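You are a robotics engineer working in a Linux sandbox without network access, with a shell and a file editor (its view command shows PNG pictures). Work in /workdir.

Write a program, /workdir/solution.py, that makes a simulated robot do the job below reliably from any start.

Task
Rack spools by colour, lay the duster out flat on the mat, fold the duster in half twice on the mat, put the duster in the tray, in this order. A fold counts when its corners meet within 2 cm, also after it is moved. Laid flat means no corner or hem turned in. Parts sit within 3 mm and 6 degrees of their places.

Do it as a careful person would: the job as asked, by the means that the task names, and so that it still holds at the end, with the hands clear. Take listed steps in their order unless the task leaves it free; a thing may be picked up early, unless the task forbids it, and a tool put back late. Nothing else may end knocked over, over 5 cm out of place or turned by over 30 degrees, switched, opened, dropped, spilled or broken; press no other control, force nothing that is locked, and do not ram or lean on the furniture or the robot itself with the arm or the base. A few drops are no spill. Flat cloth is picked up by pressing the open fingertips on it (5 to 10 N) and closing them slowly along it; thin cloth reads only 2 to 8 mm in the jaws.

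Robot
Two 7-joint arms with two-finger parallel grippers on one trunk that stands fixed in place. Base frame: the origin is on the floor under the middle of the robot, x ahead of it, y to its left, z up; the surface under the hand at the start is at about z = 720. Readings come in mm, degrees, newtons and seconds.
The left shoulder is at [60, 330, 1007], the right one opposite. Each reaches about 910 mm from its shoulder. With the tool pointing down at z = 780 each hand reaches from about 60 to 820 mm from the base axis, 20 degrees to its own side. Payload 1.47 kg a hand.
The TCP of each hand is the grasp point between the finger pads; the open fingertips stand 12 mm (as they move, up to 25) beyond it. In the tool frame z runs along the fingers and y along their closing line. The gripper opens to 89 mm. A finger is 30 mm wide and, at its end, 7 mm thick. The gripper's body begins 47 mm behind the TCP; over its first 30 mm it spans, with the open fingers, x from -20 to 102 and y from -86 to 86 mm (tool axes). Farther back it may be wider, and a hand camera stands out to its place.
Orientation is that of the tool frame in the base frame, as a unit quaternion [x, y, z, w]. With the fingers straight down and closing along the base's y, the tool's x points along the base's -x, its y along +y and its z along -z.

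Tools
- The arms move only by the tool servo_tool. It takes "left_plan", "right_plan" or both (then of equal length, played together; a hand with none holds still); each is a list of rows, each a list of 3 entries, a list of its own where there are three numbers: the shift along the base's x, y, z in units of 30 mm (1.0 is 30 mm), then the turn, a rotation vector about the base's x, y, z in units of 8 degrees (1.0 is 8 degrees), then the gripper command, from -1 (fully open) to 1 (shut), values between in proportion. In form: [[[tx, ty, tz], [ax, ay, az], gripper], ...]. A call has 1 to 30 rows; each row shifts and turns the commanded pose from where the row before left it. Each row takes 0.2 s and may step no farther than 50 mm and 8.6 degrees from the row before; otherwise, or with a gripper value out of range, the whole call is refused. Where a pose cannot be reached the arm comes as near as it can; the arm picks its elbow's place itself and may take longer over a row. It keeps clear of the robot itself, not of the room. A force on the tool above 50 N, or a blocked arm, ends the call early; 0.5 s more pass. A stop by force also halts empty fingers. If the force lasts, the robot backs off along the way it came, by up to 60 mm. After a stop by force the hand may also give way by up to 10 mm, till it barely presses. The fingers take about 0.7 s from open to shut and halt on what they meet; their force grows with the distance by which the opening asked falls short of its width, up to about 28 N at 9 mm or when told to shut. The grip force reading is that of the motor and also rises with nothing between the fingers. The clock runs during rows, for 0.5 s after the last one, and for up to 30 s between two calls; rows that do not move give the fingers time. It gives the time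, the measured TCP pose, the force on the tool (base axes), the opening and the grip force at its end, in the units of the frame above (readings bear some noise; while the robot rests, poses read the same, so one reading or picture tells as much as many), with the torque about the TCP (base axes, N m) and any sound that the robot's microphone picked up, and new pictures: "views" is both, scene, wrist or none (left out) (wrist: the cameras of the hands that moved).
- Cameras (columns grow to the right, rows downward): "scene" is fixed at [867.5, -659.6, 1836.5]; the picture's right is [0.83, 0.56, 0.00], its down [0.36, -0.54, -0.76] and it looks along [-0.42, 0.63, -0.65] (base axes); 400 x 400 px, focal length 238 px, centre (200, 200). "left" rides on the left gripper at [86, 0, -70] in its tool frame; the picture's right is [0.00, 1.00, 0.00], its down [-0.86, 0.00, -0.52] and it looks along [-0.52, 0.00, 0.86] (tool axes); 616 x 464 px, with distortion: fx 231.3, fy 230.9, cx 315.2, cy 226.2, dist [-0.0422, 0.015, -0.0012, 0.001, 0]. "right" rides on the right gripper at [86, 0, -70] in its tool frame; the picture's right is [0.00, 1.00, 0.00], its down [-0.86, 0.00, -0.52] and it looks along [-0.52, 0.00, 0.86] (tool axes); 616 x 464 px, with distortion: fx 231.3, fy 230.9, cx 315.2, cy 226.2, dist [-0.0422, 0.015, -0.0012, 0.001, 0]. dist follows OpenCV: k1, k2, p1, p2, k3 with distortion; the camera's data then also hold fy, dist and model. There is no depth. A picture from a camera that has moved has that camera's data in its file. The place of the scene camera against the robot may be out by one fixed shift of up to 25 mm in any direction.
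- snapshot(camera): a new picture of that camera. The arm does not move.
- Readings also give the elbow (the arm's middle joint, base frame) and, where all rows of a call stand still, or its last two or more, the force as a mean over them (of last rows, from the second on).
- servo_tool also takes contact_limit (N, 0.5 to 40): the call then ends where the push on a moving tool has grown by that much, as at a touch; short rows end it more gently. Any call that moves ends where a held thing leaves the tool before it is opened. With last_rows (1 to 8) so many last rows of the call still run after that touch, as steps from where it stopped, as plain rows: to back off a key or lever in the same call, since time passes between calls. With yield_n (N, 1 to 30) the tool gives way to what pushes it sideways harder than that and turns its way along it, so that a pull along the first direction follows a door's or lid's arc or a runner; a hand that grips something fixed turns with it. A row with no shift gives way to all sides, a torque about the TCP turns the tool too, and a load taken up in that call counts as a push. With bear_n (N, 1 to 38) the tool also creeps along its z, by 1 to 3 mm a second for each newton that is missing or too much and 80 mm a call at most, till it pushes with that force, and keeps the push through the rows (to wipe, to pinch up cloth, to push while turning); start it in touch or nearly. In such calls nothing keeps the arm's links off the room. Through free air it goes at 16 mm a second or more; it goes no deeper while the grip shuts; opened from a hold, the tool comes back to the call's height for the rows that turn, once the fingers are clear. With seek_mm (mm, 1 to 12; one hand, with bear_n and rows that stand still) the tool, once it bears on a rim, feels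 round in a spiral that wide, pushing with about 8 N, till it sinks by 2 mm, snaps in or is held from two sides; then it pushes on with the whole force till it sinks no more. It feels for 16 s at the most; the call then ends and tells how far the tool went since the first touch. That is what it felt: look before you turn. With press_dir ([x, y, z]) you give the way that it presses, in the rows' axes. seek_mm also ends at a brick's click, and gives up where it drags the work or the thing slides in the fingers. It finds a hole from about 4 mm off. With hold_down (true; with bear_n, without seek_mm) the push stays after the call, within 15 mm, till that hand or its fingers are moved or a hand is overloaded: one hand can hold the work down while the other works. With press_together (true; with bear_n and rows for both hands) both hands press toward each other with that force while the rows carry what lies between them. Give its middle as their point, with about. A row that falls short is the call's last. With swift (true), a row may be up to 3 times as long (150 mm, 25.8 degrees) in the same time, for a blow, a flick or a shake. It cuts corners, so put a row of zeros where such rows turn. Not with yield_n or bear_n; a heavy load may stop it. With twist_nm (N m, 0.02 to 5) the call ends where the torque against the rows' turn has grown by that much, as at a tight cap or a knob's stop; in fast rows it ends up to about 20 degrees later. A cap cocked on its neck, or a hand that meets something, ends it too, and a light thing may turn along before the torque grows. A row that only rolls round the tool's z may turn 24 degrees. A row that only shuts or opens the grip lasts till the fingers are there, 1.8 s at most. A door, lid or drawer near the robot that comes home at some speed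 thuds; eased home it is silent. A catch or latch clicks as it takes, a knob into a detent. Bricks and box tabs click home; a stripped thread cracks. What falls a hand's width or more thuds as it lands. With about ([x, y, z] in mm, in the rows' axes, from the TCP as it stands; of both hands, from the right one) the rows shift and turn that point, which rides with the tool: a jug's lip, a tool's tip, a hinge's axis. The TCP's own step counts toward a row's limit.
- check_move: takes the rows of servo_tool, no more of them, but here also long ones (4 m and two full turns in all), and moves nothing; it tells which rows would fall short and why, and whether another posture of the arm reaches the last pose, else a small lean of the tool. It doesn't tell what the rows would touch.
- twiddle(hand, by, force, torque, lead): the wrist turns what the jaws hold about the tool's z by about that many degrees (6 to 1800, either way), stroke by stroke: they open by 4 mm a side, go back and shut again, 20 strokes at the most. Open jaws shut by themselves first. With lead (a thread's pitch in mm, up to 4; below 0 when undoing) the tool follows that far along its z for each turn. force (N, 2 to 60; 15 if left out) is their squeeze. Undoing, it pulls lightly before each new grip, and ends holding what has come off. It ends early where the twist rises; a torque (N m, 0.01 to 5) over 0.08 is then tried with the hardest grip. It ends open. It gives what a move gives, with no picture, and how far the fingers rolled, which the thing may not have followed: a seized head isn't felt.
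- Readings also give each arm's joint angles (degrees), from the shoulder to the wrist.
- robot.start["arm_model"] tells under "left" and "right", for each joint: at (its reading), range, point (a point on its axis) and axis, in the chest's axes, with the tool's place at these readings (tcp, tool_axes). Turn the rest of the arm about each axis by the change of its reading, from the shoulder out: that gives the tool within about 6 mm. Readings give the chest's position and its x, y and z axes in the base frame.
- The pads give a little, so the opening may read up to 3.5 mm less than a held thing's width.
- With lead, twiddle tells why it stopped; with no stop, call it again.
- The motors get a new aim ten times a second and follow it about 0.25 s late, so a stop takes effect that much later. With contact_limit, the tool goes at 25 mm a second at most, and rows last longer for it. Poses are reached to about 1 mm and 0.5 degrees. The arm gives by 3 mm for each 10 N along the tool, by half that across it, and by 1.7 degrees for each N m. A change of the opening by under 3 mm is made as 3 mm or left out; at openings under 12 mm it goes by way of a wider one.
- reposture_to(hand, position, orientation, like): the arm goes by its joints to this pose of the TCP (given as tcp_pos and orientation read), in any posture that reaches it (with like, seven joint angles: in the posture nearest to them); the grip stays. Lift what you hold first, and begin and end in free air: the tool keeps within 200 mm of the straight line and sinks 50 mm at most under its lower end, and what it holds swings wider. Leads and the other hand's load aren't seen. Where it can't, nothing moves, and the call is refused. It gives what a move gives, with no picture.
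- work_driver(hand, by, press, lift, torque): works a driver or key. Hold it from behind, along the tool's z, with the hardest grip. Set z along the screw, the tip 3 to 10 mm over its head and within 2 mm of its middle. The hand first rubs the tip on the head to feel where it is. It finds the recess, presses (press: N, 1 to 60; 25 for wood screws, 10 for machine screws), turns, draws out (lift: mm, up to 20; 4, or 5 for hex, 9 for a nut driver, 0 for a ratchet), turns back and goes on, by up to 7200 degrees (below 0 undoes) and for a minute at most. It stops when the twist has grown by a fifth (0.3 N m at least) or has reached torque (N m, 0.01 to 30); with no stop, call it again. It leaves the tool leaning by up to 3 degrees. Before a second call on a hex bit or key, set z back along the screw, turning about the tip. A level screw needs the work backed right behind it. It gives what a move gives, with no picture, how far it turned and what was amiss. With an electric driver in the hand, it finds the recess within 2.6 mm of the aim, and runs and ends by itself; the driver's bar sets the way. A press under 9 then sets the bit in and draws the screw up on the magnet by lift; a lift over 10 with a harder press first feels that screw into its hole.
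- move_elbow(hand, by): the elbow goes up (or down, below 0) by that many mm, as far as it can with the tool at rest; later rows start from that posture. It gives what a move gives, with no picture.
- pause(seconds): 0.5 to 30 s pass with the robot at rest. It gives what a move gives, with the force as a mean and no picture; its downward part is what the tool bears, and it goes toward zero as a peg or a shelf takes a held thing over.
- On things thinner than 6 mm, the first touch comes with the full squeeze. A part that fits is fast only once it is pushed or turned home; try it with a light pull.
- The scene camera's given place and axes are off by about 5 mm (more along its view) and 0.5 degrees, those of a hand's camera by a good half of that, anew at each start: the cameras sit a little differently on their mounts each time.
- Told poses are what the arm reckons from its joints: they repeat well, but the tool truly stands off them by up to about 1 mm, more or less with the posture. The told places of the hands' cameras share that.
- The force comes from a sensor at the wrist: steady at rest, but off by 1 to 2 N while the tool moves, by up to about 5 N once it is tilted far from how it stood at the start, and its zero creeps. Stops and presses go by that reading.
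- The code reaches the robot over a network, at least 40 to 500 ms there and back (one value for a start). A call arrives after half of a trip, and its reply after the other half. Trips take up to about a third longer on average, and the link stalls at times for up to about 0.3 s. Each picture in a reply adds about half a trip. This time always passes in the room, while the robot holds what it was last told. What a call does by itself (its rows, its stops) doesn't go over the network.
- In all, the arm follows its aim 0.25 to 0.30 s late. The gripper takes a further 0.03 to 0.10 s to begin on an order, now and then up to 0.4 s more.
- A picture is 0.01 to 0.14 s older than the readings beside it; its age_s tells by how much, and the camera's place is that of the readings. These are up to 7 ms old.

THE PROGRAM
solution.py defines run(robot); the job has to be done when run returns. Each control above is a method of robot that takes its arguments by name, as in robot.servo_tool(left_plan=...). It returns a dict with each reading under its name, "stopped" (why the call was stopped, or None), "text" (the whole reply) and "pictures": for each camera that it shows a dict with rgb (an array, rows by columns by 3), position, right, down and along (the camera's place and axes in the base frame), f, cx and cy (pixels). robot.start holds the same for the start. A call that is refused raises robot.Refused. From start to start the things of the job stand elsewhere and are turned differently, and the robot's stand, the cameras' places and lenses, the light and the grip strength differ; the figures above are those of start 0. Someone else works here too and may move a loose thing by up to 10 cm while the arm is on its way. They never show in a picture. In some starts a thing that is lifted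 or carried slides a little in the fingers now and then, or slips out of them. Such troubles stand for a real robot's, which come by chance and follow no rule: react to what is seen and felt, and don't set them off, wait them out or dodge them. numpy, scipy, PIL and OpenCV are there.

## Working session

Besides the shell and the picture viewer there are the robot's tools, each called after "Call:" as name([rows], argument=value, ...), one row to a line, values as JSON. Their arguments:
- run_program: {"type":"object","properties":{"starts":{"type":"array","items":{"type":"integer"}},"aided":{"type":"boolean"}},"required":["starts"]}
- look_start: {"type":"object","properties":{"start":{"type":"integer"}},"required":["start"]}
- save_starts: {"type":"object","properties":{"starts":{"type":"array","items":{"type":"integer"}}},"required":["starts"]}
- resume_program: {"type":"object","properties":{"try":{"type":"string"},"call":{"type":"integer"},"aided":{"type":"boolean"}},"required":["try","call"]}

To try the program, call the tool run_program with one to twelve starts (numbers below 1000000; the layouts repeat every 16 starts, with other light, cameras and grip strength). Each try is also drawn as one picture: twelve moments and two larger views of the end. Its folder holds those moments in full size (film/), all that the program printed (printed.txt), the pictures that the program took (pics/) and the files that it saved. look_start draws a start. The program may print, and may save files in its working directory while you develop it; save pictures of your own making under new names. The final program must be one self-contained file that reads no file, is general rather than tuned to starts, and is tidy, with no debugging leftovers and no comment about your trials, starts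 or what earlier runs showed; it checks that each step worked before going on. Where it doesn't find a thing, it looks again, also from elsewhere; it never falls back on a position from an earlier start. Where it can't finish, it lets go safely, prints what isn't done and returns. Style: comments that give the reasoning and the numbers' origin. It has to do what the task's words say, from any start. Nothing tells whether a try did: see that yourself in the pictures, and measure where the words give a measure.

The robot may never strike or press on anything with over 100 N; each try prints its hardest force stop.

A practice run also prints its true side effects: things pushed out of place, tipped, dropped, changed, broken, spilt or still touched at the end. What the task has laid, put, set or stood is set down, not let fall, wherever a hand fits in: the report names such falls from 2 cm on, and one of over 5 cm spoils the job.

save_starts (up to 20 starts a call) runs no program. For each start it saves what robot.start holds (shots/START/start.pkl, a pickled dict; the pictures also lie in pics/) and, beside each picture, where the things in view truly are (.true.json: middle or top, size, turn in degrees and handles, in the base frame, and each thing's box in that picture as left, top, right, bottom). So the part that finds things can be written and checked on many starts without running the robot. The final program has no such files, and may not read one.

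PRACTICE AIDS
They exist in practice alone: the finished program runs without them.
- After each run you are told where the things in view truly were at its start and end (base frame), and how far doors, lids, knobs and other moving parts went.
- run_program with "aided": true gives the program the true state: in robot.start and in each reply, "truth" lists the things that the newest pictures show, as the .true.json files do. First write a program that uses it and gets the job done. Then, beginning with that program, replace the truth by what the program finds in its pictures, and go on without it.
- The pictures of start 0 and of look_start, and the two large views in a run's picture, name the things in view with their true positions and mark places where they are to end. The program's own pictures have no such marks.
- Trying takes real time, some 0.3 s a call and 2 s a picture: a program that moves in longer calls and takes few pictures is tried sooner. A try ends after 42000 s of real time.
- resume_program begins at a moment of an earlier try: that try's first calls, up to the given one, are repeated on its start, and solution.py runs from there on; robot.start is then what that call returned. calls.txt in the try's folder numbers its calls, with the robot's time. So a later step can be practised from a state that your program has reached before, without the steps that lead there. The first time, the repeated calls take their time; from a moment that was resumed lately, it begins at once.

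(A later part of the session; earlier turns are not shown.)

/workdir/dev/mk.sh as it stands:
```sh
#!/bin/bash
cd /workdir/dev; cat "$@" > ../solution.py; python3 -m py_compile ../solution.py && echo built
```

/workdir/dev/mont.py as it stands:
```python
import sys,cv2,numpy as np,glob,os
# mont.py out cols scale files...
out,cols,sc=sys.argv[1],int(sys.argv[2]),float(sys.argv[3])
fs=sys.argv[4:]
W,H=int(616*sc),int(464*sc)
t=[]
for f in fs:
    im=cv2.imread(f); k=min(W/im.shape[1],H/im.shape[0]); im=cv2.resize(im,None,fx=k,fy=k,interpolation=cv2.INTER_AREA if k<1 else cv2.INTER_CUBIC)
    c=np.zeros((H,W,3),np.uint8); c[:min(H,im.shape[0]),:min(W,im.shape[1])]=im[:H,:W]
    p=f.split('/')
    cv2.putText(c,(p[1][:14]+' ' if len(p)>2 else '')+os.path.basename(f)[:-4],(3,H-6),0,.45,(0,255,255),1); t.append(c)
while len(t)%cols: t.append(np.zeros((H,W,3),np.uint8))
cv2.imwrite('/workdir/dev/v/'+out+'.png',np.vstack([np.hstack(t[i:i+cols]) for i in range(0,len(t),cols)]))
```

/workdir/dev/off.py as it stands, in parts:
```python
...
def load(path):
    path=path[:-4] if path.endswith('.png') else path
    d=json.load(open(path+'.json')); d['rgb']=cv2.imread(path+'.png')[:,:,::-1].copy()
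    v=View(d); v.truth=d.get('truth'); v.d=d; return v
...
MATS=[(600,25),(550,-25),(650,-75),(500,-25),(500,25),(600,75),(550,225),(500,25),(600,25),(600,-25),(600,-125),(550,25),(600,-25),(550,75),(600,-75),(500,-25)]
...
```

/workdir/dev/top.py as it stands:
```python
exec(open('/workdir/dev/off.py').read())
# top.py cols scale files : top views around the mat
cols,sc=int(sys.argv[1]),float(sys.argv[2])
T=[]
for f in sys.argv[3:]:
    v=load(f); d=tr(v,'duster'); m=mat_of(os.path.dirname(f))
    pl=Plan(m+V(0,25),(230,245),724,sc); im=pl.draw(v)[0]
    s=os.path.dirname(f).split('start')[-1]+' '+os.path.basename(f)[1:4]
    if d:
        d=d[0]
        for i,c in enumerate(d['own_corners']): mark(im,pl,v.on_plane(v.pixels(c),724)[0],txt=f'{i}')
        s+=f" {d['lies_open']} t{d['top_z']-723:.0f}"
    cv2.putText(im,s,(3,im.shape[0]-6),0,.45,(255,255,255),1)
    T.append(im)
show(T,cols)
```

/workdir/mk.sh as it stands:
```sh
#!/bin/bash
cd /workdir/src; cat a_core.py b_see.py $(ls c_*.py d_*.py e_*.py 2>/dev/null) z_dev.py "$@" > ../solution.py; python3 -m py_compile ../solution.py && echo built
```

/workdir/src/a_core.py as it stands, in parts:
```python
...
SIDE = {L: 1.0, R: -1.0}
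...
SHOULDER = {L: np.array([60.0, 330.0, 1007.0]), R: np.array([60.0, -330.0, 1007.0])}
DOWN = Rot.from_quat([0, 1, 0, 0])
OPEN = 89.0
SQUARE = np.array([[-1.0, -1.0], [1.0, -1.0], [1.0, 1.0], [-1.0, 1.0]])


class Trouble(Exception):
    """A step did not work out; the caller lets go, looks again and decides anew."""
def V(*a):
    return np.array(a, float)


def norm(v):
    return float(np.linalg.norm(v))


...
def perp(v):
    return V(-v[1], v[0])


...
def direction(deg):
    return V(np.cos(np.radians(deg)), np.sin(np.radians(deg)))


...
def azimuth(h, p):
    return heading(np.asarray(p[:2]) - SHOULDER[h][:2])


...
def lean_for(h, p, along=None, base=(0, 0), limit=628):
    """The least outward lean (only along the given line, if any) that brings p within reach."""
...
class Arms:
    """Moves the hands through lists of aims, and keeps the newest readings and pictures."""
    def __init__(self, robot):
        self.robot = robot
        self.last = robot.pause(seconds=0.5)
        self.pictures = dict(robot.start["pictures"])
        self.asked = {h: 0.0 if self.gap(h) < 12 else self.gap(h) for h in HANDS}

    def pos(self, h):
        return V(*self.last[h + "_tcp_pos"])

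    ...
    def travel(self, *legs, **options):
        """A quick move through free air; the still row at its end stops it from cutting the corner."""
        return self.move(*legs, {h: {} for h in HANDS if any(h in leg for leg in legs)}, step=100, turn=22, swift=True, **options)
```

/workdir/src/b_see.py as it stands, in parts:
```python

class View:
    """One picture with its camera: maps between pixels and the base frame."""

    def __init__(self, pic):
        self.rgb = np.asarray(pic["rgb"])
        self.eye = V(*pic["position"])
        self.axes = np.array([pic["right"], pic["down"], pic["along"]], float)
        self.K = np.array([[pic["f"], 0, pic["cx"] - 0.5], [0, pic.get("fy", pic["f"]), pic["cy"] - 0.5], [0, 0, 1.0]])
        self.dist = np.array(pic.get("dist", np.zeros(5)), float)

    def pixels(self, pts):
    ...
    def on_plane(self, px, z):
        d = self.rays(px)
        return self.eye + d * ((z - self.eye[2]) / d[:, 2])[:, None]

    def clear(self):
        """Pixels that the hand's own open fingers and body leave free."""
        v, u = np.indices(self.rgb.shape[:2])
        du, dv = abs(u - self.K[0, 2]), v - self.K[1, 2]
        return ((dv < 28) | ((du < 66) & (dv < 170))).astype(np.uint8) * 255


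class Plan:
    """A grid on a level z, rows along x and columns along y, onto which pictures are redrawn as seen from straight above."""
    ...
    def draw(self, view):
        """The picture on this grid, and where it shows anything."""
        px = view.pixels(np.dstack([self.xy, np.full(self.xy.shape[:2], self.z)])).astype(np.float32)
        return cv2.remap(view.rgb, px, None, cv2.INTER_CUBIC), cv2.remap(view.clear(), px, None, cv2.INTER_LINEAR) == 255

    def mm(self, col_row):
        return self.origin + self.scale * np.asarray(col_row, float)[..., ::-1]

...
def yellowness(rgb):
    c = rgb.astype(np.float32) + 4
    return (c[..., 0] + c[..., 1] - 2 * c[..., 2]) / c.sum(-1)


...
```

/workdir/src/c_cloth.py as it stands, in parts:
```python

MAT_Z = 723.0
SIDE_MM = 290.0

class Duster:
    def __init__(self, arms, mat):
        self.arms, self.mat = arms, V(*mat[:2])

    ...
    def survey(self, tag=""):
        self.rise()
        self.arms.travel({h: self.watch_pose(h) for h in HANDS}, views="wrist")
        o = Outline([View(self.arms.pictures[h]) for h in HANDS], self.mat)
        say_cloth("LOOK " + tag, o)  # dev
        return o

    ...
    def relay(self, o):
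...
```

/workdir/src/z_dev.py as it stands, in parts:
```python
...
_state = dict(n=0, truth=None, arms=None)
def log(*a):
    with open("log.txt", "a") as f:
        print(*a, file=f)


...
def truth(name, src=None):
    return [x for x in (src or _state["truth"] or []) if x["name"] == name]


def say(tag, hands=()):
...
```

View /workdir/dev/v/a.png

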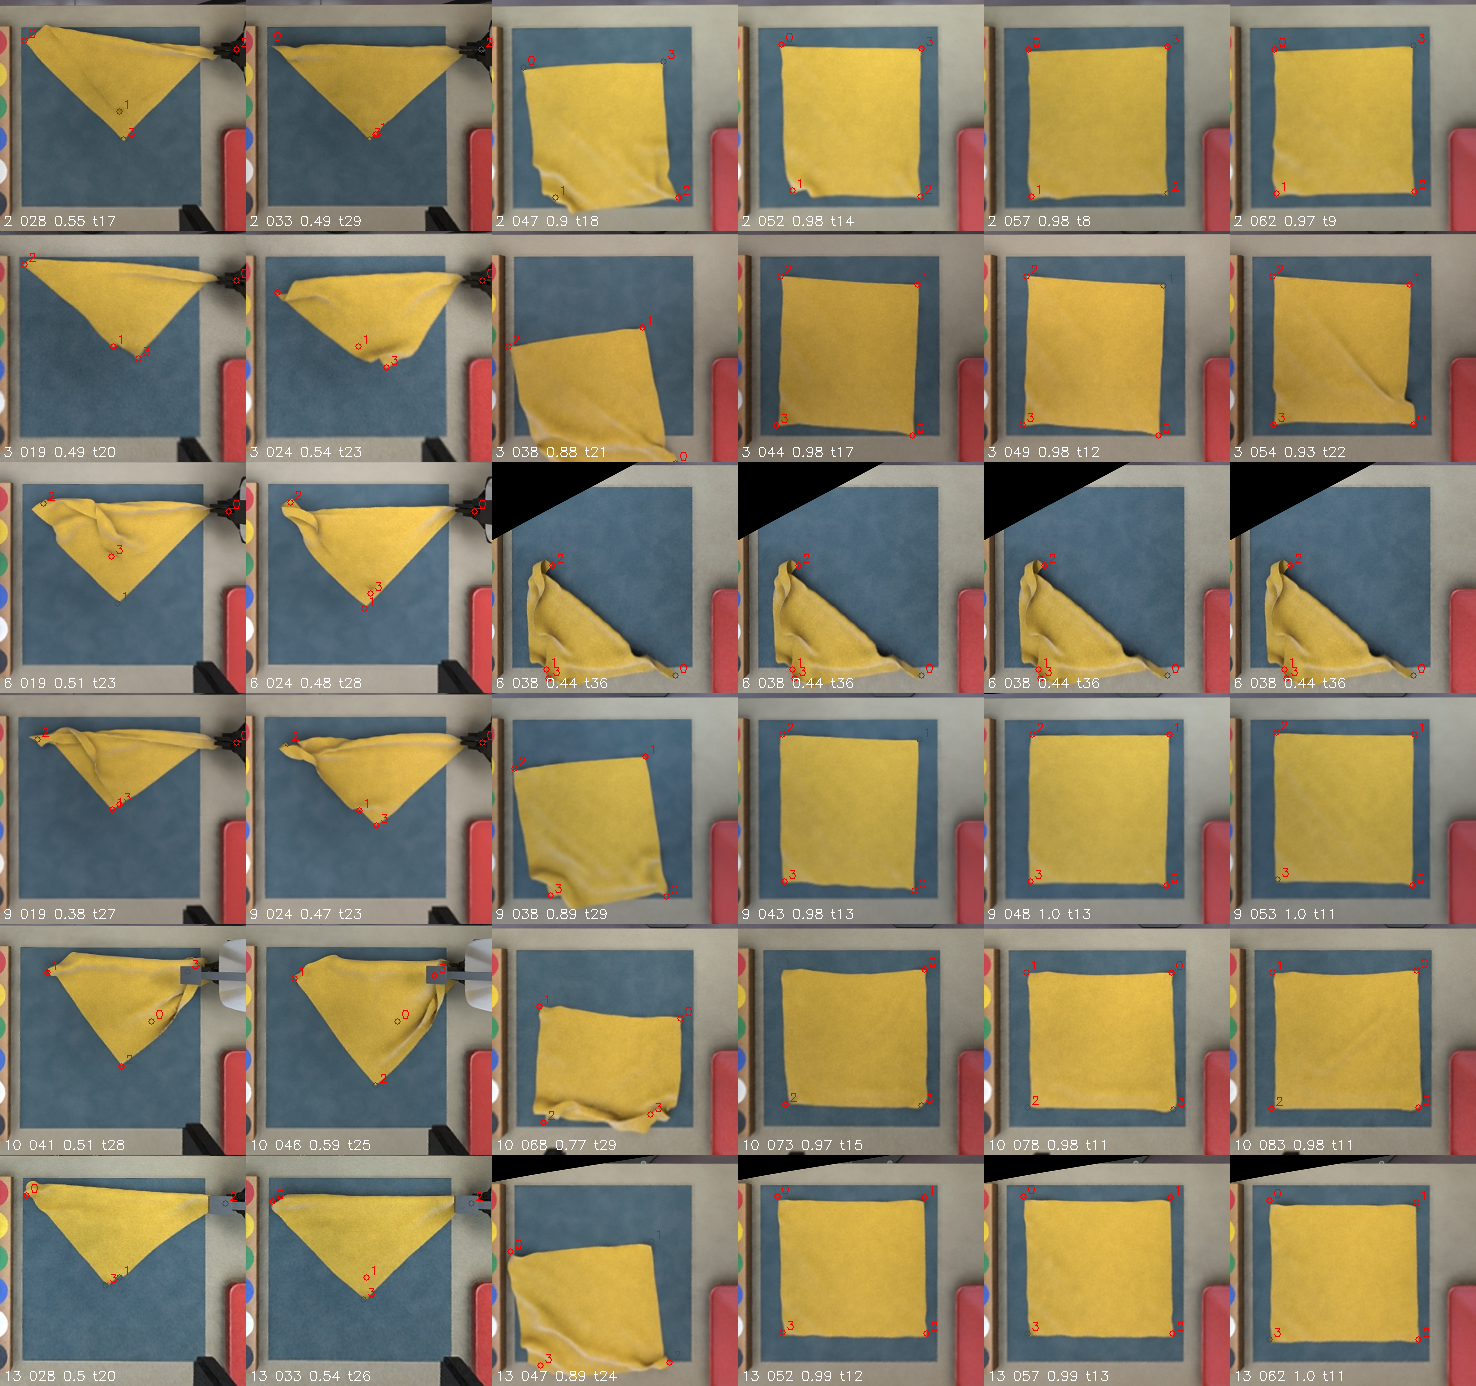

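```bash
cd /workdir; grep -h "pinch w48" runs/045_start6/log.txt; for s in 2 10 13; do grep -E " tip " runs/045_start$s/log.txt | cut -c1-80; done; python3 dev/top.py 3 0.8 runs/045_start2/p052_left.png runs/045_start2/p062_right.png runs/045_start3/p049_left.png runs/045_start10/p083_left.png runs/045_start13/p062_left.png runs/045_start9/p053_right.png
```

```text
[28 t=74] pinch w48 | r [562, 238, 753] y-271 l0,18 F[-1.9, -0.3, 8.0] g3.6
[9 t=30] tip [658. -38.] angle 96 length 259
[18 t=61] tip [ 564. -154.] angle 52 length 362
[9 t=26] tip [ 474. -110.] angle 108 length 274
[18 t=54] tip [556. -75.] angle 120 length 234
[31 t=93] tip [ 547. -118.] angle 117 length 276
[9 t=30] tip [529. 142.] angle 109 length 222
[18 t=60] tip [450.  -4.] angle 105 length 363
```

View /workdir/dev/v/a.png

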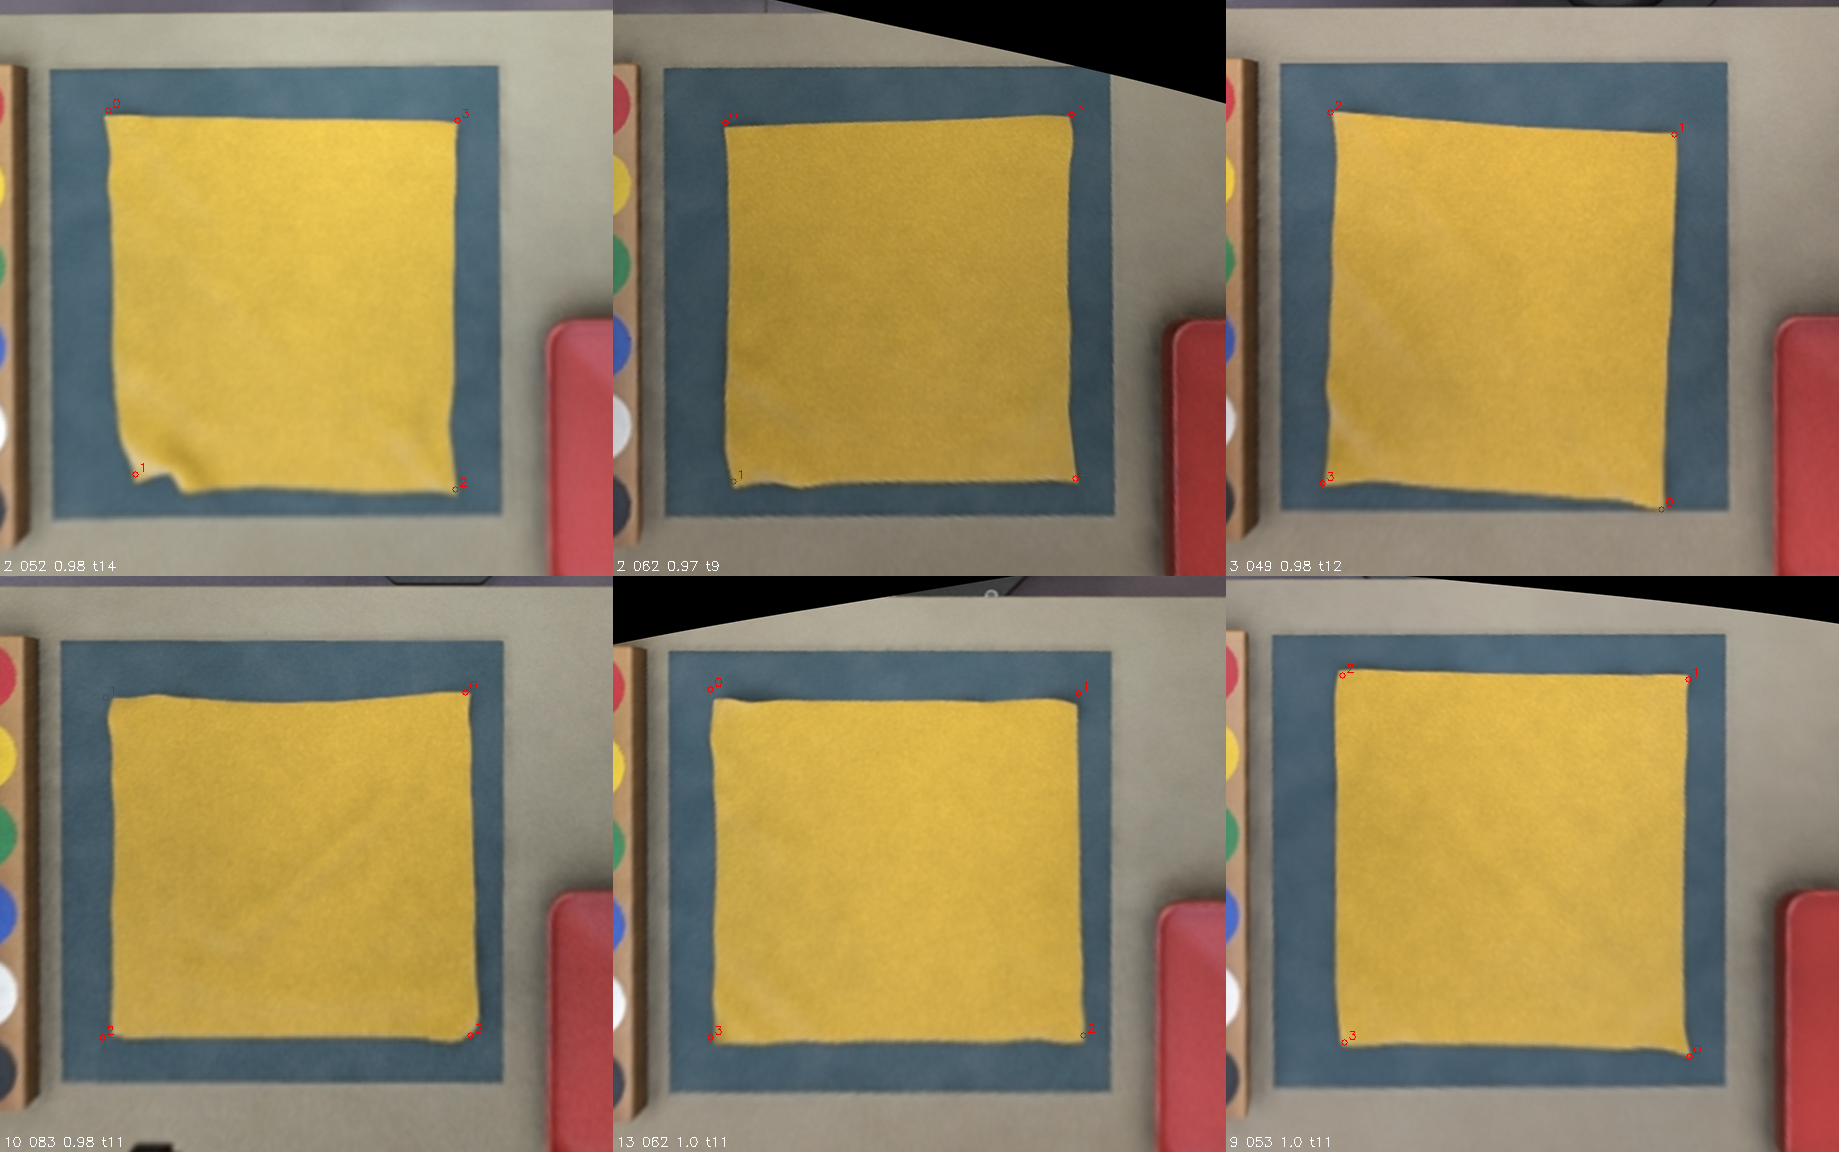

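```bash
cd /workdir
python3 - <<'E'
import pickle,json,glob,numpy as np
exec(open('dev/off.py').read())
for s in range(16):
    d=pickle.load(open(f'shots/{s}/start.pkl','rb'))
    sp={tuple(t['centre'][:2]) for f in glob.glob(f'shots/{s}/pics/*.true.json') for t in json.load(open(f))['things'] if t['name']=='spool'}
    sp=np.array(sorted(sp)); m=V(*MATS[s])
    dist=np.linalg.norm(sp-SHOULDER[R][:2],axis=1)
    print(s,np.round(d['left_tcp_pos']).astype(int),int(d['left_joint angles'][6]),np.round(d['right_tcp_pos']).astype(int),int(d['right_joint angles'][6]),np.round(d['left_orientation'],1)[[0,2,3]],len(sp),(sp-m).min(0),(sp-m).max(0),int(dist.max()))
E
```

```text
0 [ 439  147 1016] -151 [ 432 -167 1054] -139 [0. 0. 0.] 6 [-166. -480.] [  79. -322.] 619
1 [561 147 969] -157 [ 464 -305  980] -151 [0. 0. 0.] 6 [-165. -469.] [ 233. -330.] 724
2 [ 458   69 1042] -146 [ 301 -650 1066] 127 [0. 0. 0.] 6 [-110. -490.] [ 108. -327.] 715
3 [607 216 967] -155 [ 330 -626  970] 138 [0. 0. 0.] 6 [-153. -464.] [ 248. -298.] 688
4 [ 433  163 1018] -152 [ 420 -194 1045] -138 [0. 0. 0.] 6 [-134. -486.] [ 172. -314.] 612
5 [ 424  186 1032] -154 [ 478 -134  961] -154 [0. 0. 0.] 6 [-176. -445.] [ 101. -315.] 643
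6 [439 466 990] 146 [ 516  -78 1065] -148 [0. 0. 0.] 6 [-164. -522.] [ 151. -318.] 669
7 [ 426  179 1000] -154 [ 432 -165 1034] -140 [0. 0. 0.] 6 [-161. -477.] [ 213. -318.] 653
8 [492 209 966] -136 [ 488 -170  968] -159 [0. 0. 0.] 6 [-146. -442.] [ 156. -308.] 700
9 [ 439  145 1004] -151 [ 327 -629  966] 137 [ 0. -0.  0.] 6 [-146. -442.] [ 117. -301.] 671
10 [460  52 988] -144 [ 473 -431  993] 154 [-0.  0. -0.] 6 [-169. -530.] [ 149. -311.] 715
11 [ 440  143 1025] -151 [ 351 -605 1047] 134 [0. 0. 0.] 6 [-136. -490.] [ 237. -316.] 727
12 [611 198 962] -152 [ 404 -227 1070] -138 [0. 0. 0.] 6 [-178. -477.] [  53. -337.] 614
13 [ 424  186 1007] -154 [ 424 -184 1008] -139 [0. 0. 0.] 6 [-192. -513.] [  36. -325.] 532
14 [ 382   86 1061] -141 [ 536 -300  968] -153 [0. 0. 0.] 6 [-154. -473.] [ 102. -321.] 660
15 [ 384   74 1065] -141 [ 427 -253 1047] -134 [0. 0. 0.] 6 [-159. -463.] [ 145. -304.] 585
```

```bash
cd /workdir; python3 - <<'E'
p='src/b_see.py'; s=open(p).read()
s=s.replace('''    def __init__(self, pic):
        self.rgb = np.asarray(pic["rgb"])
        self.eye = V(*pic["position"])
        self.axes = np.array([pic["right"], pic["down"], pic["along"]], float)
''','''    def __init__(self, pic, mount=(0, 0, 0, 0, 0, 0)):
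        """mount: how far the camera sits off its told place, in its own axes: three shifts (mm), three turns (degrees)."""
        self.rgb = np.asarray(pic["rgb"])
        told = np.array([pic["right"], pic["down"], pic["along"]], float)
        self.eye = V(*pic["position"]) + V(*mount[:3]) @ told
        self.axes = Rot.from_rotvec(mount[3:], degrees=True).as_matrix().T @ told
''')
s=s.replace('''    def clear(self):''','''    def sample(self, pts):
        """The colours at these points of the room (an array of rows by columns by 3), and which of them the picture shows."""
        px = self.pixels(pts).astype(np.float32)
        return cv2.remap(self.rgb, px, None, cv2.INTER_CUBIC), cv2.remap(self.clear(), px, None, cv2.INTER_LINEAR) == 255

    def clear(self):''')
s=s.replace('''        px = view.pixels(np.dstack([self.xy, np.full(self.xy.shape[:2], self.z)])).astype(np.float32)
        return cv2.remap(view.rgb, px, None, cv2.INTER_CUBIC), cv2.remap(view.clear(), px, None, cv2.INTER_LINEAR) == 255
''','''        return view.sample(level(self.xy, self.z))
''')
s=s.replace('''class View:''','''def level(xy, z):
    xy = np.asarray(xy, float)
    return np.concatenate([xy, np.full(xy.shape[:-1] + (1,), z)], -1)


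class View:''',1)
open(p,'w').write(s)
p='src/a_core.py'; s=open(p).read()
s=s.replace('''    def pos(self, h):''','''    def view(self, h):
        return View(self.pictures[h], self.mount[h])

    def pos(self, h):''',1)
s=s.replace('''        self.asked = {''','''        self.mount = {h: np.zeros(6) for h in HANDS}
        self.asked = {''',1)
s=s.replace("OPEN = 89.0\n","OPEN = 89.0\nTABLE_Z = 720.0\nMAT_Z = 723.0\n")
open(p,'w').write(s)
p='src/c_cloth.py'; s=open(p).read()
s=s.replace("MAT_Z = 723.0\n","").replace("View(self.arms.pictures[h])","self.arms.view(h)")
open(p,'w').write(s)
E
cat > src/c_bench.py <<'E'


def blueness(rgb):
    c = rgb.astype(np.float32) + 4
    return (c[..., 2] - c[..., 0]) / c.sum(-1)


def rough_mat(views):
    """The big blue square on the table: x, y, turn and half side, good to some millimetres. None if it isn't seen whole."""
    plan = Plan((600, 0), (400, 700), MAT_Z, 3.0)
    mask = np.zeros(plan.xy.shape[:2], bool)
    for view in views:
        rgb, clear = plan.draw(view)
        blue = cv2.GaussianBlur(blueness(rgb), (0, 0), 1.0)
        mask |= clear & (blue > np.median(blue[clear]) + 0.08) & (rgb[..., 1] > rgb[..., 0])
    mask = cv2.morphologyEx(mask.astype(np.uint8), cv2.MORPH_OPEN, np.ones((9, 9)))
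    for rim in sorted(cv2.findContours(mask, cv2.RETR_EXTERNAL, cv2.CHAIN_APPROX_NONE)[0], key=cv2.contourArea, reverse=True):
        centre, size, turn = cv2.minAreaRect(plan.mm(rim[:, 0]).astype(np.float32))
        if 300 < min(size) and max(size) < 1.1 * min(size) and 9 * cv2.contourArea(rim) > 0.7 * size[0] * size[1]:
            return V(*centre, (turn + 45) % 90 - 45, np.mean(size) / 2)
    return None


def mat_edges(view, mat):
    """Pixels on the mat's four sides, with the side's number. Mat and table differ most in red."""
    across = np.arange(-14, 14.1, 0.5)
    found = []
    for side in range(4):
        out = direction(mat[2] + 90 * side)
        xy = mat[:2] + np.arange(15 - mat[3], mat[3] - 14, 10)[:, None, None] * perp(out) + (mat[3] + across)[:, None] * out
        rgb, clear = view.sample(level(xy, MAT_Z))
        red = cv2.blur(rgb[..., 0].astype(np.float32), (3, 1))
        for i in np.flatnonzero(clear.all(1)):
            k = 8 + np.argmax(red[i, 12:-4] - red[i, 4:-12])
            inner, outer = rgb[i, k - 8:k - 5].mean(0), rgb[i, k + 6:k + 9].mean(0)
            if outer[0] > 1.4 * inner[0] and blueness(inner) > blueness(outer) + 0.08 and yellowness(outer) < 0.2:
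                share = np.clip((red[i, k - 6:k + 7] - inner[0]) / (outer[0] - inner[0]), 0, 1)
                found.append((*view.pixels(level(xy[i, k] + out * 0.5 * (6.5 - share.sum()), MAT_Z)), side))
    return np.array(found).reshape(-1, 3)


def fit_mounts(shots, mat):
    """The two cameras' mounts and the mat that make its sides fall together in all pictures. shots: (hand, picture)."""
    edges = [mat_edges(View(pic), mat) for _, pic in shots]

    def misses(q):
        out = [q[:12] / np.tile([3, 3, 3, 0.4, 0.4, 0.4], 2)]
        for (h, pic), e in zip(shots, edges):
            if len(e):
                xy = View(pic, q[:12].reshape(2, 6)[HANDS.index(h)]).on_plane(e[:, :2], MAT_Z)[:, :2]
                out.append(np.sum((xy - q[12:14]) * direction(q[14] + 90 * e[:, 2]).T, 1) - q[15])
        return np.concatenate(out)
    fit = least_squares(misses, np.r_[np.zeros(12), mat], loss="soft_l1", f_scale=0.7, diff_step=1e-4)
    miss = abs(fit.fun[12:])
    log("calibration", np.round(fit.x, 2).tolist(), [len(e) for e in edges], np.percentile(miss, [50, 90]).round(2))  # dev
    if len(miss) < 200 or np.median(miss) > 1.0:
        raise Trouble("the mat's sides do not agree between the pictures")
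    return dict(zip(HANDS, fit.x[:12].reshape(2, 6))), fit.x[12:]


def look_from(arms, places):
    """places: hand -> (x, y, z, yaw). The still rows let the arm come to rest, as a picture is older than its pose."""
    aims = {}
    for h, (*p, yaw) in places.items():
        room = np.clip((yaw - azimuth(h, p)) * SIDE[h], 20, 340)
        aims[h] = dict(p=V(*p), yaw=azimuth(h, p) + room * SIDE[h], lean=lean_for(h, p), w=OPEN)
    arms.travel(aims, {h: {} for h in aims}, views="wrist")
    return [arms.view(h) for h in places]


def find_mat(arms):
    """Finds the mat and, from its sides as seen from three ways and heights, how the hand cameras truly sit."""
    for x, y in ((480, 0), (520, 200), (520, -200)):
        mat = rough_mat(look_from(arms, {h: (x, y + 200 * SIDE[h], 1130, 0) for h in HANDS}))
        if mat is not None:
            break
    else:
        raise Trouble("no mat is in sight")
    shots = [(h, arms.pictures[h]) for h in HANDS]
    for ahead, aside, z, yaw in ((10, 160, 1000, 170), (-30, 130, 880, 270)):
        look_from(arms, {h: (mat[0] + ahead, mat[1] + aside * SIDE[h], z, yaw * SIDE[h]) for h in HANDS})
        shots += [(h, arms.pictures[h]) for h in HANDS]
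    arms.mount, mat = fit_mounts(shots, mat)
    return mat
E
cat > src/r3.py <<'E'


def run(robot):
    arms = Arms(robot)
    _state["arms"] = arms
    try:
        m = find_mat(arms)
        mx, my = m[:2]
        look_from(arms, {R: (mx - 40, my - 300, 1060, -90), L: (mx - 130, my + 300, 1000, 270)})
        look_from(arms, {R: (mx + 20, my - 420, 1000, -270), L: (mx - 110, my + 410, 880, 235)})
        look_from(arms, {R: (mx - 50, my - 230, 900, -10)})
        sp = min(truth("spool"), key=lambda t: t["centre"][0])["centre"]
        look_from(arms, {R: (sp[0], sp[1], 830, -180)})
    except Trouble as e:
        say("TROUBLE " + str(e), HANDS)
E
./mk.sh r3.py
```

```text
built
```

Call:
run_program(starts=[17,18,22,26,27,29], aided=true)

```text
start 17: the program ran to its end; ended at 21 s after 8 calls; force stops 0; side effects: none; picture: runs/046_start17/film.png
truly, at the start (base frame, mm): spool middle [497.0, -447.0, 746.0], turned 165.0 degrees; spool middle [385.0, -355.0, 746.0], turned -16.0 degrees; spool middle [783.0, -370.0, 746.0], turned -13.0 degrees; spool middle [495.0, -372.0, 746.0], turned -16.0 degrees; spool middle [385.0, -494.0, 746.0], turned 31.0 degrees; spool middle [656.0, -367.0, 746.0], turned 25.0 degrees; duster middle [410.0, 348.0, 737.0], its own corners [[468.0, 441.0, 721.0], [402.0, 365.0, 721.0], [420.0, 306.0, 767.0], [471.0, 401.0, 721.0]], 31% lying open; mat top [550.0, -25.0, 723.0], turned -90.0 degrees; duster tray top [680.0, 300.0, 724.0], turned -90.0 degrees; tray middle [680.0, 300.0, 731.0], turned -90.0 degrees; spool rack middle [555.0, -255.0, 749.0], turned -90.0 degrees
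truly, at the end (base frame, mm): spool middle [497.0, -447.0, 746.0], turned 165.0 degrees; spool middle [385.0, -355.0, 746.0], turned -16.0 degrees; spool middle [783.0, -370.0, 746.0], turned -13.0 degrees; spool middle [495.0, -372.0, 746.0], turned -16.0 degrees; spool middle [385.0, -494.0, 746.0], turned 31.0 degrees; spool middle [656.0, -367.0, 746.0], turned 25.0 degrees; duster middle [410.0, 348.0, 737.0], its own corners [[468.0, 441.0, 721.0], [402.0, 365.0, 721.0], [420.0, 306.0, 767.0], [471.0, 401.0, 721.0]], 31% lying open; mat top [550.0, -25.0, 723.0], turned -90.0 degrees; duster tray top [680.0, 300.0, 724.0], turned -90.0 degrees; spool rack middle [555.0, -255.0, 749.0], turned -90.0 degrees; tray middle [680.0, 300.0, 731.0], turned -90.0 degrees

start 18: the program ran to its end; ended at 27 s after 8 calls; force stops 0; side effects: none; picture: runs/046_start18/film.png
truly, at the start (base frame, mm): spool middle [562.0, -565.0, 746.0], turned 124.0 degrees; spool middle [540.0, -404.0, 746.0], turned 77.0 degrees; spool middle [751.0, -514.0, 746.0], turned 25.0 degrees; spool middle [634.0, -402.0, 746.0], turned 117.0 degrees; spool middle [551.0, -484.0, 746.0], turned 31.0 degrees; spool middle [758.0, -404.0, 746.0], turned -158.0 degrees; duster middle [507.0, 302.0, 739.0], its own corners [[547.0, 394.0, 721.0], [494.0, 308.0, 721.0], [549.0, 285.0, 727.0], [549.0, 359.0, 721.0]], 28% lying open; mat top [650.0, -75.0, 723.0], turned -90.0 degrees; duster tray top [780.0, 250.0, 724.0], turned -90.0 degrees
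truly, at the end (base frame, mm): spool middle [562.0, -565.0, 746.0], turned 124.0 degrees; spool middle [540.0, -404.0, 746.0], turned 77.0 degrees; spool middle [751.0, -514.0, 746.0], turned 25.0 degrees; spool middle [634.0, -402.0, 746.0], turned 117.0 degrees; spool middle [551.0, -484.0, 746.0], turned 31.0 degrees; spool middle [758.0, -404.0, 746.0], turned -158.0 degrees; duster middle [507.0, 302.0, 739.0], its own corners [[547.0, 394.0, 721.0], [494.0, 308.0, 721.0], [549.0, 285.0, 727.0], [549.0, 359.0, 721.0]], 28% lying open; mat top [650.0, -75.0, 723.0], turned -90.0 degrees; duster tray top [780.0, 250.0, 724.0], turned -90.0 degrees; spool rack middle [655.0, -305.0, 749.0], turned -90.0 degrees; tray middle [780.0, 250.0, 731.0], turned -90.0 degrees; magnifying glass middle [835.0, 572.0, 729.0], turned -70.0 degrees; divider rack middle [610.0, 718.0, 726.0], turned 0.0 degrees

start 22: the program ran to its end; ended at 23 s after 8 calls; force stops 0; side effects: none; picture: runs/046_start22/film.png
truly, at the start (base frame, mm): spool middle [538.0, -297.0, 746.0], turned 76.0 degrees; spool middle [386.0, -131.0, 746.0], turned 117.0 degrees; spool middle [701.0, -138.0, 746.0], turned -4.0 degrees; spool middle [538.0, -93.0, 746.0], turned -4.0 degrees; spool middle [434.0, -238.0, 746.0], turned 172.0 degrees; spool middle [615.0, -104.0, 746.0], turned -5.0 degrees; duster middle [411.0, 517.0, 736.0], its own corners [[448.0, 635.0, 721.0], [405.0, 545.0, 721.0], [372.0, 500.0, 722.0], [468.0, 520.0, 721.0]], 27% lying open; mat top [550.0, 225.0, 723.0], turned -90.0 degrees; duster tray top [680.0, 550.0, 724.0], turned -90.0 degrees; spool rack middle [555.0, -5.0, 749.0], turned -90.0 degrees; tray middle [680.0,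 550.0, 731.0], turned -90.0 degrees
truly, at the end (base frame, mm): spool middle [538.0, -297.0, 746.0], turned 76.0 degrees; spool middle [386.0, -131.0, 746.0], turned 117.0 degrees; spool middle [701.0, -138.0, 746.0], turned -4.0 degrees; spool middle [538.0, -93.0, 746.0], turned -4.0 degrees; spool middle [434.0, -238.0, 746.0], turned 172.0 degrees; spool middle [615.0, -104.0, 746.0], turned -5.0 degrees; duster middle [411.0, 517.0, 736.0], its own corners [[448.0, 635.0, 721.0], [405.0, 545.0, 721.0], [372.0, 500.0, 722.0], [468.0, 520.0, 721.0]], 27% lying open; mat top [550.0, 225.0, 723.0], turned -90.0 degrees; duster tray top [680.0, 550.0, 724.0], turned -90.0 degrees; spool rack middle [555.0, -5.0, 749.0], turned -90.0 degrees; tray middle [680.0, 550.0, 731.0], turned -90.0 degrees; magnifying glass middle [735.0, 872.0, 729.0], turned -70.0 degrees; divider rack middle [510.0, 1018.0, 726.0], turned 0.0 degrees

start 26: the program ran to its end; ended at 22 s after 8 calls; force stops 0; side effects: none; picture: runs/046_start26/film.png
truly, at the start (base frame, mm): spool middle [609.0, -655.0, 746.0], turned 136.0 degrees; spool middle [555.0, -522.0, 746.0], turned 24.0 degrees; spool middle [749.0, -522.0, 746.0], turned -54.0 degrees; spool middle [621.0, -441.0, 746.0], turned -47.0 degrees; spool middle [431.0, -492.0, 746.0], turned 68.0 degrees; spool middle [746.0, -436.0, 746.0], turned -6.0 degrees; duster middle [477.0, 170.0, 737.0], its own corners [[490.0, 282.0, 721.0], [451.0, 180.0, 721.0], [462.0, 145.0, 766.0], [538.0, 214.0, 721.0]], 27% lying open; mat top [600.0, -125.0, 723.0], turned -90.0 degrees; duster tray top [730.0, 200.0, 724.0], turned -90.0 degrees; tray middle [730.0, 200.0, 731.0], turned -90.0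 degrees
truly, at the end (base frame, mm): spool middle [609.0, -655.0, 746.0], turned 136.0 degrees; spool middle [555.0, -522.0, 746.0], turned 24.0 degrees; spool middle [749.0, -522.0, 746.0], turned -54.0 degrees; spool middle [621.0, -441.0, 746.0], turned -47.0 degrees; spool middle [431.0, -492.0, 746.0], turned 68.0 degrees; spool middle [746.0, -436.0, 746.0], turned -6.0 degrees; duster middle [477.0, 170.0, 737.0], its own corners [[490.0, 282.0, 721.0], [451.0, 180.0, 721.0], [462.0, 145.0, 766.0], [538.0, 214.0, 721.0]], 27% lying open; mat top [600.0, -125.0, 723.0], turned -90.0 degrees; duster tray top [730.0, 200.0, 724.0], turned -90.0 degrees; spool rack middle [605.0, -355.0, 749.0], turned -90.0 degrees; tray middle [730.0, 200.0, 731.0], turned -90.0 degrees; magnifying glass middle [785.0, 522.0, 729.0], turned -70.0 degrees; divider rack middle [560.0, 668.0, 726.0], turned 0.0 degrees

start 27: the program ran to its end; ended at 23 s after 8 calls; force stops 0; side effects: none; picture: runs/046_start27/film.png
truly, at the start (base frame, mm): spool middle [610.0, -389.0, 746.0], turned -89.0 degrees; spool middle [414.0, -291.0, 746.0], turned -18.0 degrees; spool middle [787.0, -328.0, 746.0], turned 146.0 degrees; spool middle [569.0, -296.0, 746.0], turned -144.0 degrees; spool middle [489.0, -465.0, 746.0], turned -87.0 degrees; spool middle [681.0, -312.0, 746.0], turned 56.0 degrees; duster middle [410.0, 350.0, 736.0], its own corners [[454.0, 450.0, 721.0], [416.0, 365.0, 721.0], [423.0, 323.0, 723.0], [474.0, 393.0, 722.0]], 30% lying open; mat top [550.0, 25.0, 723.0], turned -90.0 degrees; duster tray top [680.0, 350.0, 724.0], turned -90.0 degrees; spool rack middle [555.0, -205.0, 749.0], turned -90.0 degrees; tray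 middle [680.0, 350.0, 731.0], turned -90.0 degrees
truly, at the end (base frame, mm): spool middle [610.0, -389.0, 746.0], turned -89.0 degrees; spool middle [414.0, -291.0, 746.0], turned -18.0 degrees; spool middle [787.0, -328.0, 746.0], turned 146.0 degrees; spool middle [569.0, -296.0, 746.0], turned -144.0 degrees; spool middle [489.0, -465.0, 746.0], turned -87.0 degrees; spool middle [681.0, -312.0, 746.0], turned 56.0 degrees; duster middle [410.0, 350.0, 736.0], its own corners [[454.0, 450.0, 721.0], [416.0, 365.0, 721.0], [423.0, 323.0, 723.0], [474.0, 393.0, 722.0]], 30% lying open; mat top [550.0, 25.0, 723.0], turned -90.0 degrees; duster tray top [680.0, 350.0, 724.0], turned -90.0 degrees; spool rack middle [555.0, -205.0, 749.0], turned -90.0 degrees; tray middle [680.0, 350.0, 731.0], turned -90.0 degrees; short divider middle [510.0, 773.0, 737.0], turned 0.0 degrees; magnifying glass middle [735.0, 672.0, 729.0], turned -70.0 degrees; divider rack middle [510.0, 818.0, 726.0], turned 0.0 degrees

start 29: the program ran to its end; ended at 21 s after 8 calls; force stops 0; side effects: none; picture: runs/046_start29/film.png
truly, at the start (base frame, mm): spool middle [540.0, -363.0, 746.0], turned 7.0 degrees; spool middle [358.0, -316.0, 746.0], turned 118.0 degrees; spool middle [572.0, -438.0, 746.0], turned -66.0 degrees; spool middle [498.0, -274.0, 746.0], turned -142.0 degrees; spool middle [447.0, -437.0, 746.0], turned -47.0 degrees; spool middle [586.0, -250.0, 746.0], turned 7.0 degrees; duster middle [414.0, 389.0, 736.0], its own corners [[478.0, 479.0, 721.0], [427.0, 399.0, 721.0], [417.0, 363.0, 734.0], [473.0, 433.0, 721.0]], 29% lying open; mat top [550.0, 75.0, 723.0], turned -90.0 degrees; duster tray top [680.0, 400.0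, 724.0], turned -90.0 degrees; spool rack middle [555.0, -155.0, 749.0], turned -90.0 degrees; tray middle [680.0, 400.0, 731.0], turned -90.0 degrees
truly, at the end (base frame, mm): spool middle [540.0, -363.0, 746.0], turned 7.0 degrees; spool middle [358.0, -316.0, 746.0], turned 118.0 degrees; spool middle [572.0, -438.0, 746.0], turned -66.0 degrees; spool middle [498.0, -274.0, 746.0], turned -142.0 degrees; spool middle [447.0, -437.0, 746.0], turned -47.0 degrees; spool middle [586.0, -250.0, 746.0], turned 7.0 degrees; duster middle [414.0, 389.0, 736.0], its own corners [[478.0, 479.0, 721.0], [427.0, 399.0, 721.0], [417.0, 363.0, 734.0], [473.0, 433.0, 721.0]], 29% lying open; mat top [550.0, 75.0, 723.0], turned -90.0 degrees; duster tray top [680.0, 400.0, 724.0], turned -90.0 degrees; spool rack middle [555.0, -155.0, 749.0], turned -90.0 degrees; tray middle [680.0, 400.0, 731.0], turned -90.0 degrees; magnifying glass middle [735.0, 722.0, 729.0], turned -70.0 degrees; divider rack middle [510.0, 868.0, 726.0], turned 0.0 degrees; blue shorts middle [554.0, -698.0, 740.0], its own corners (two of the hem, then the upper outer ends) [[616.0, -774.0, 751.0], [516.0, -705.0, 721.0], [619.0, -686.0, 722.0], [592.0, -793.0, 730.0]], the middle of its top edge [664.0, -754.0, 723.0], 25% lying open
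```

```bash
cd /workdir; for s in 17 18 22 26 27 29; do cut -c1-260 runs/046_start$s/log.txt; done; python3 dev/mont.py a 4 0.75 runs/046_start18/p*.png
```

```text
calibration [1.24, -0.19, -0.33, 0.34, -0.08, -0.25, 0.36, -0.66, -0.08, 0.23, -0.14, -0.08, 550.2, -24.5, 0.1, 180.05] [132, 132, 95, 94, 80, 80] [0.22 0.54]
calibration [2.6, 2.84, 1.91, 0.04, -0.19, 0.29, -0.37, 1.8, -0.48, -0.01, -0.05, 0.07, 649.31, -75.5, 0.01, 179.82] [102, 114, 95, 94, 81, 80] [0.25 0.63]
calibration [0.26, 3.2, -1.45, 0.01, 0.03, -0.35, -1.55, 2.86, -2.31, 0.22, 0.12, -0.15, 549.6, 224.88, 0.03, 180.33] [132, 109, 94, 92, 81, 80] [0.23 0.55]
calibration [-1.96, 0.66, 2.31, -0.01, 0.0, -0.02, 0.61, -0.11, 2.92, -0.07, 0.11, 0.04, 599.59, -125.48, -0.23, 180.36] [101, 122, 94, 94, 81, 80] [0.24 0.72]
calibration [-0.12, 0.19, 8.88, 0.21, -0.24, -0.4, 0.39, 3.53, 1.09, 0.13, -0.09, 0.02, 551.12, 23.93, -0.01, 180.06] [136, 136, 93, 95, 84, 82] [0.21 0.56]
calibration [2.62, 2.95, -0.67, 0.11, -0.22, 0.09, 0.08, 4.24, 4.19, 0.23, -0.06, 0.18, 551.33, 74.84, -0.18, 179.87] [132, 132, 94, 92, 81, 81] [0.24 0.51]
```

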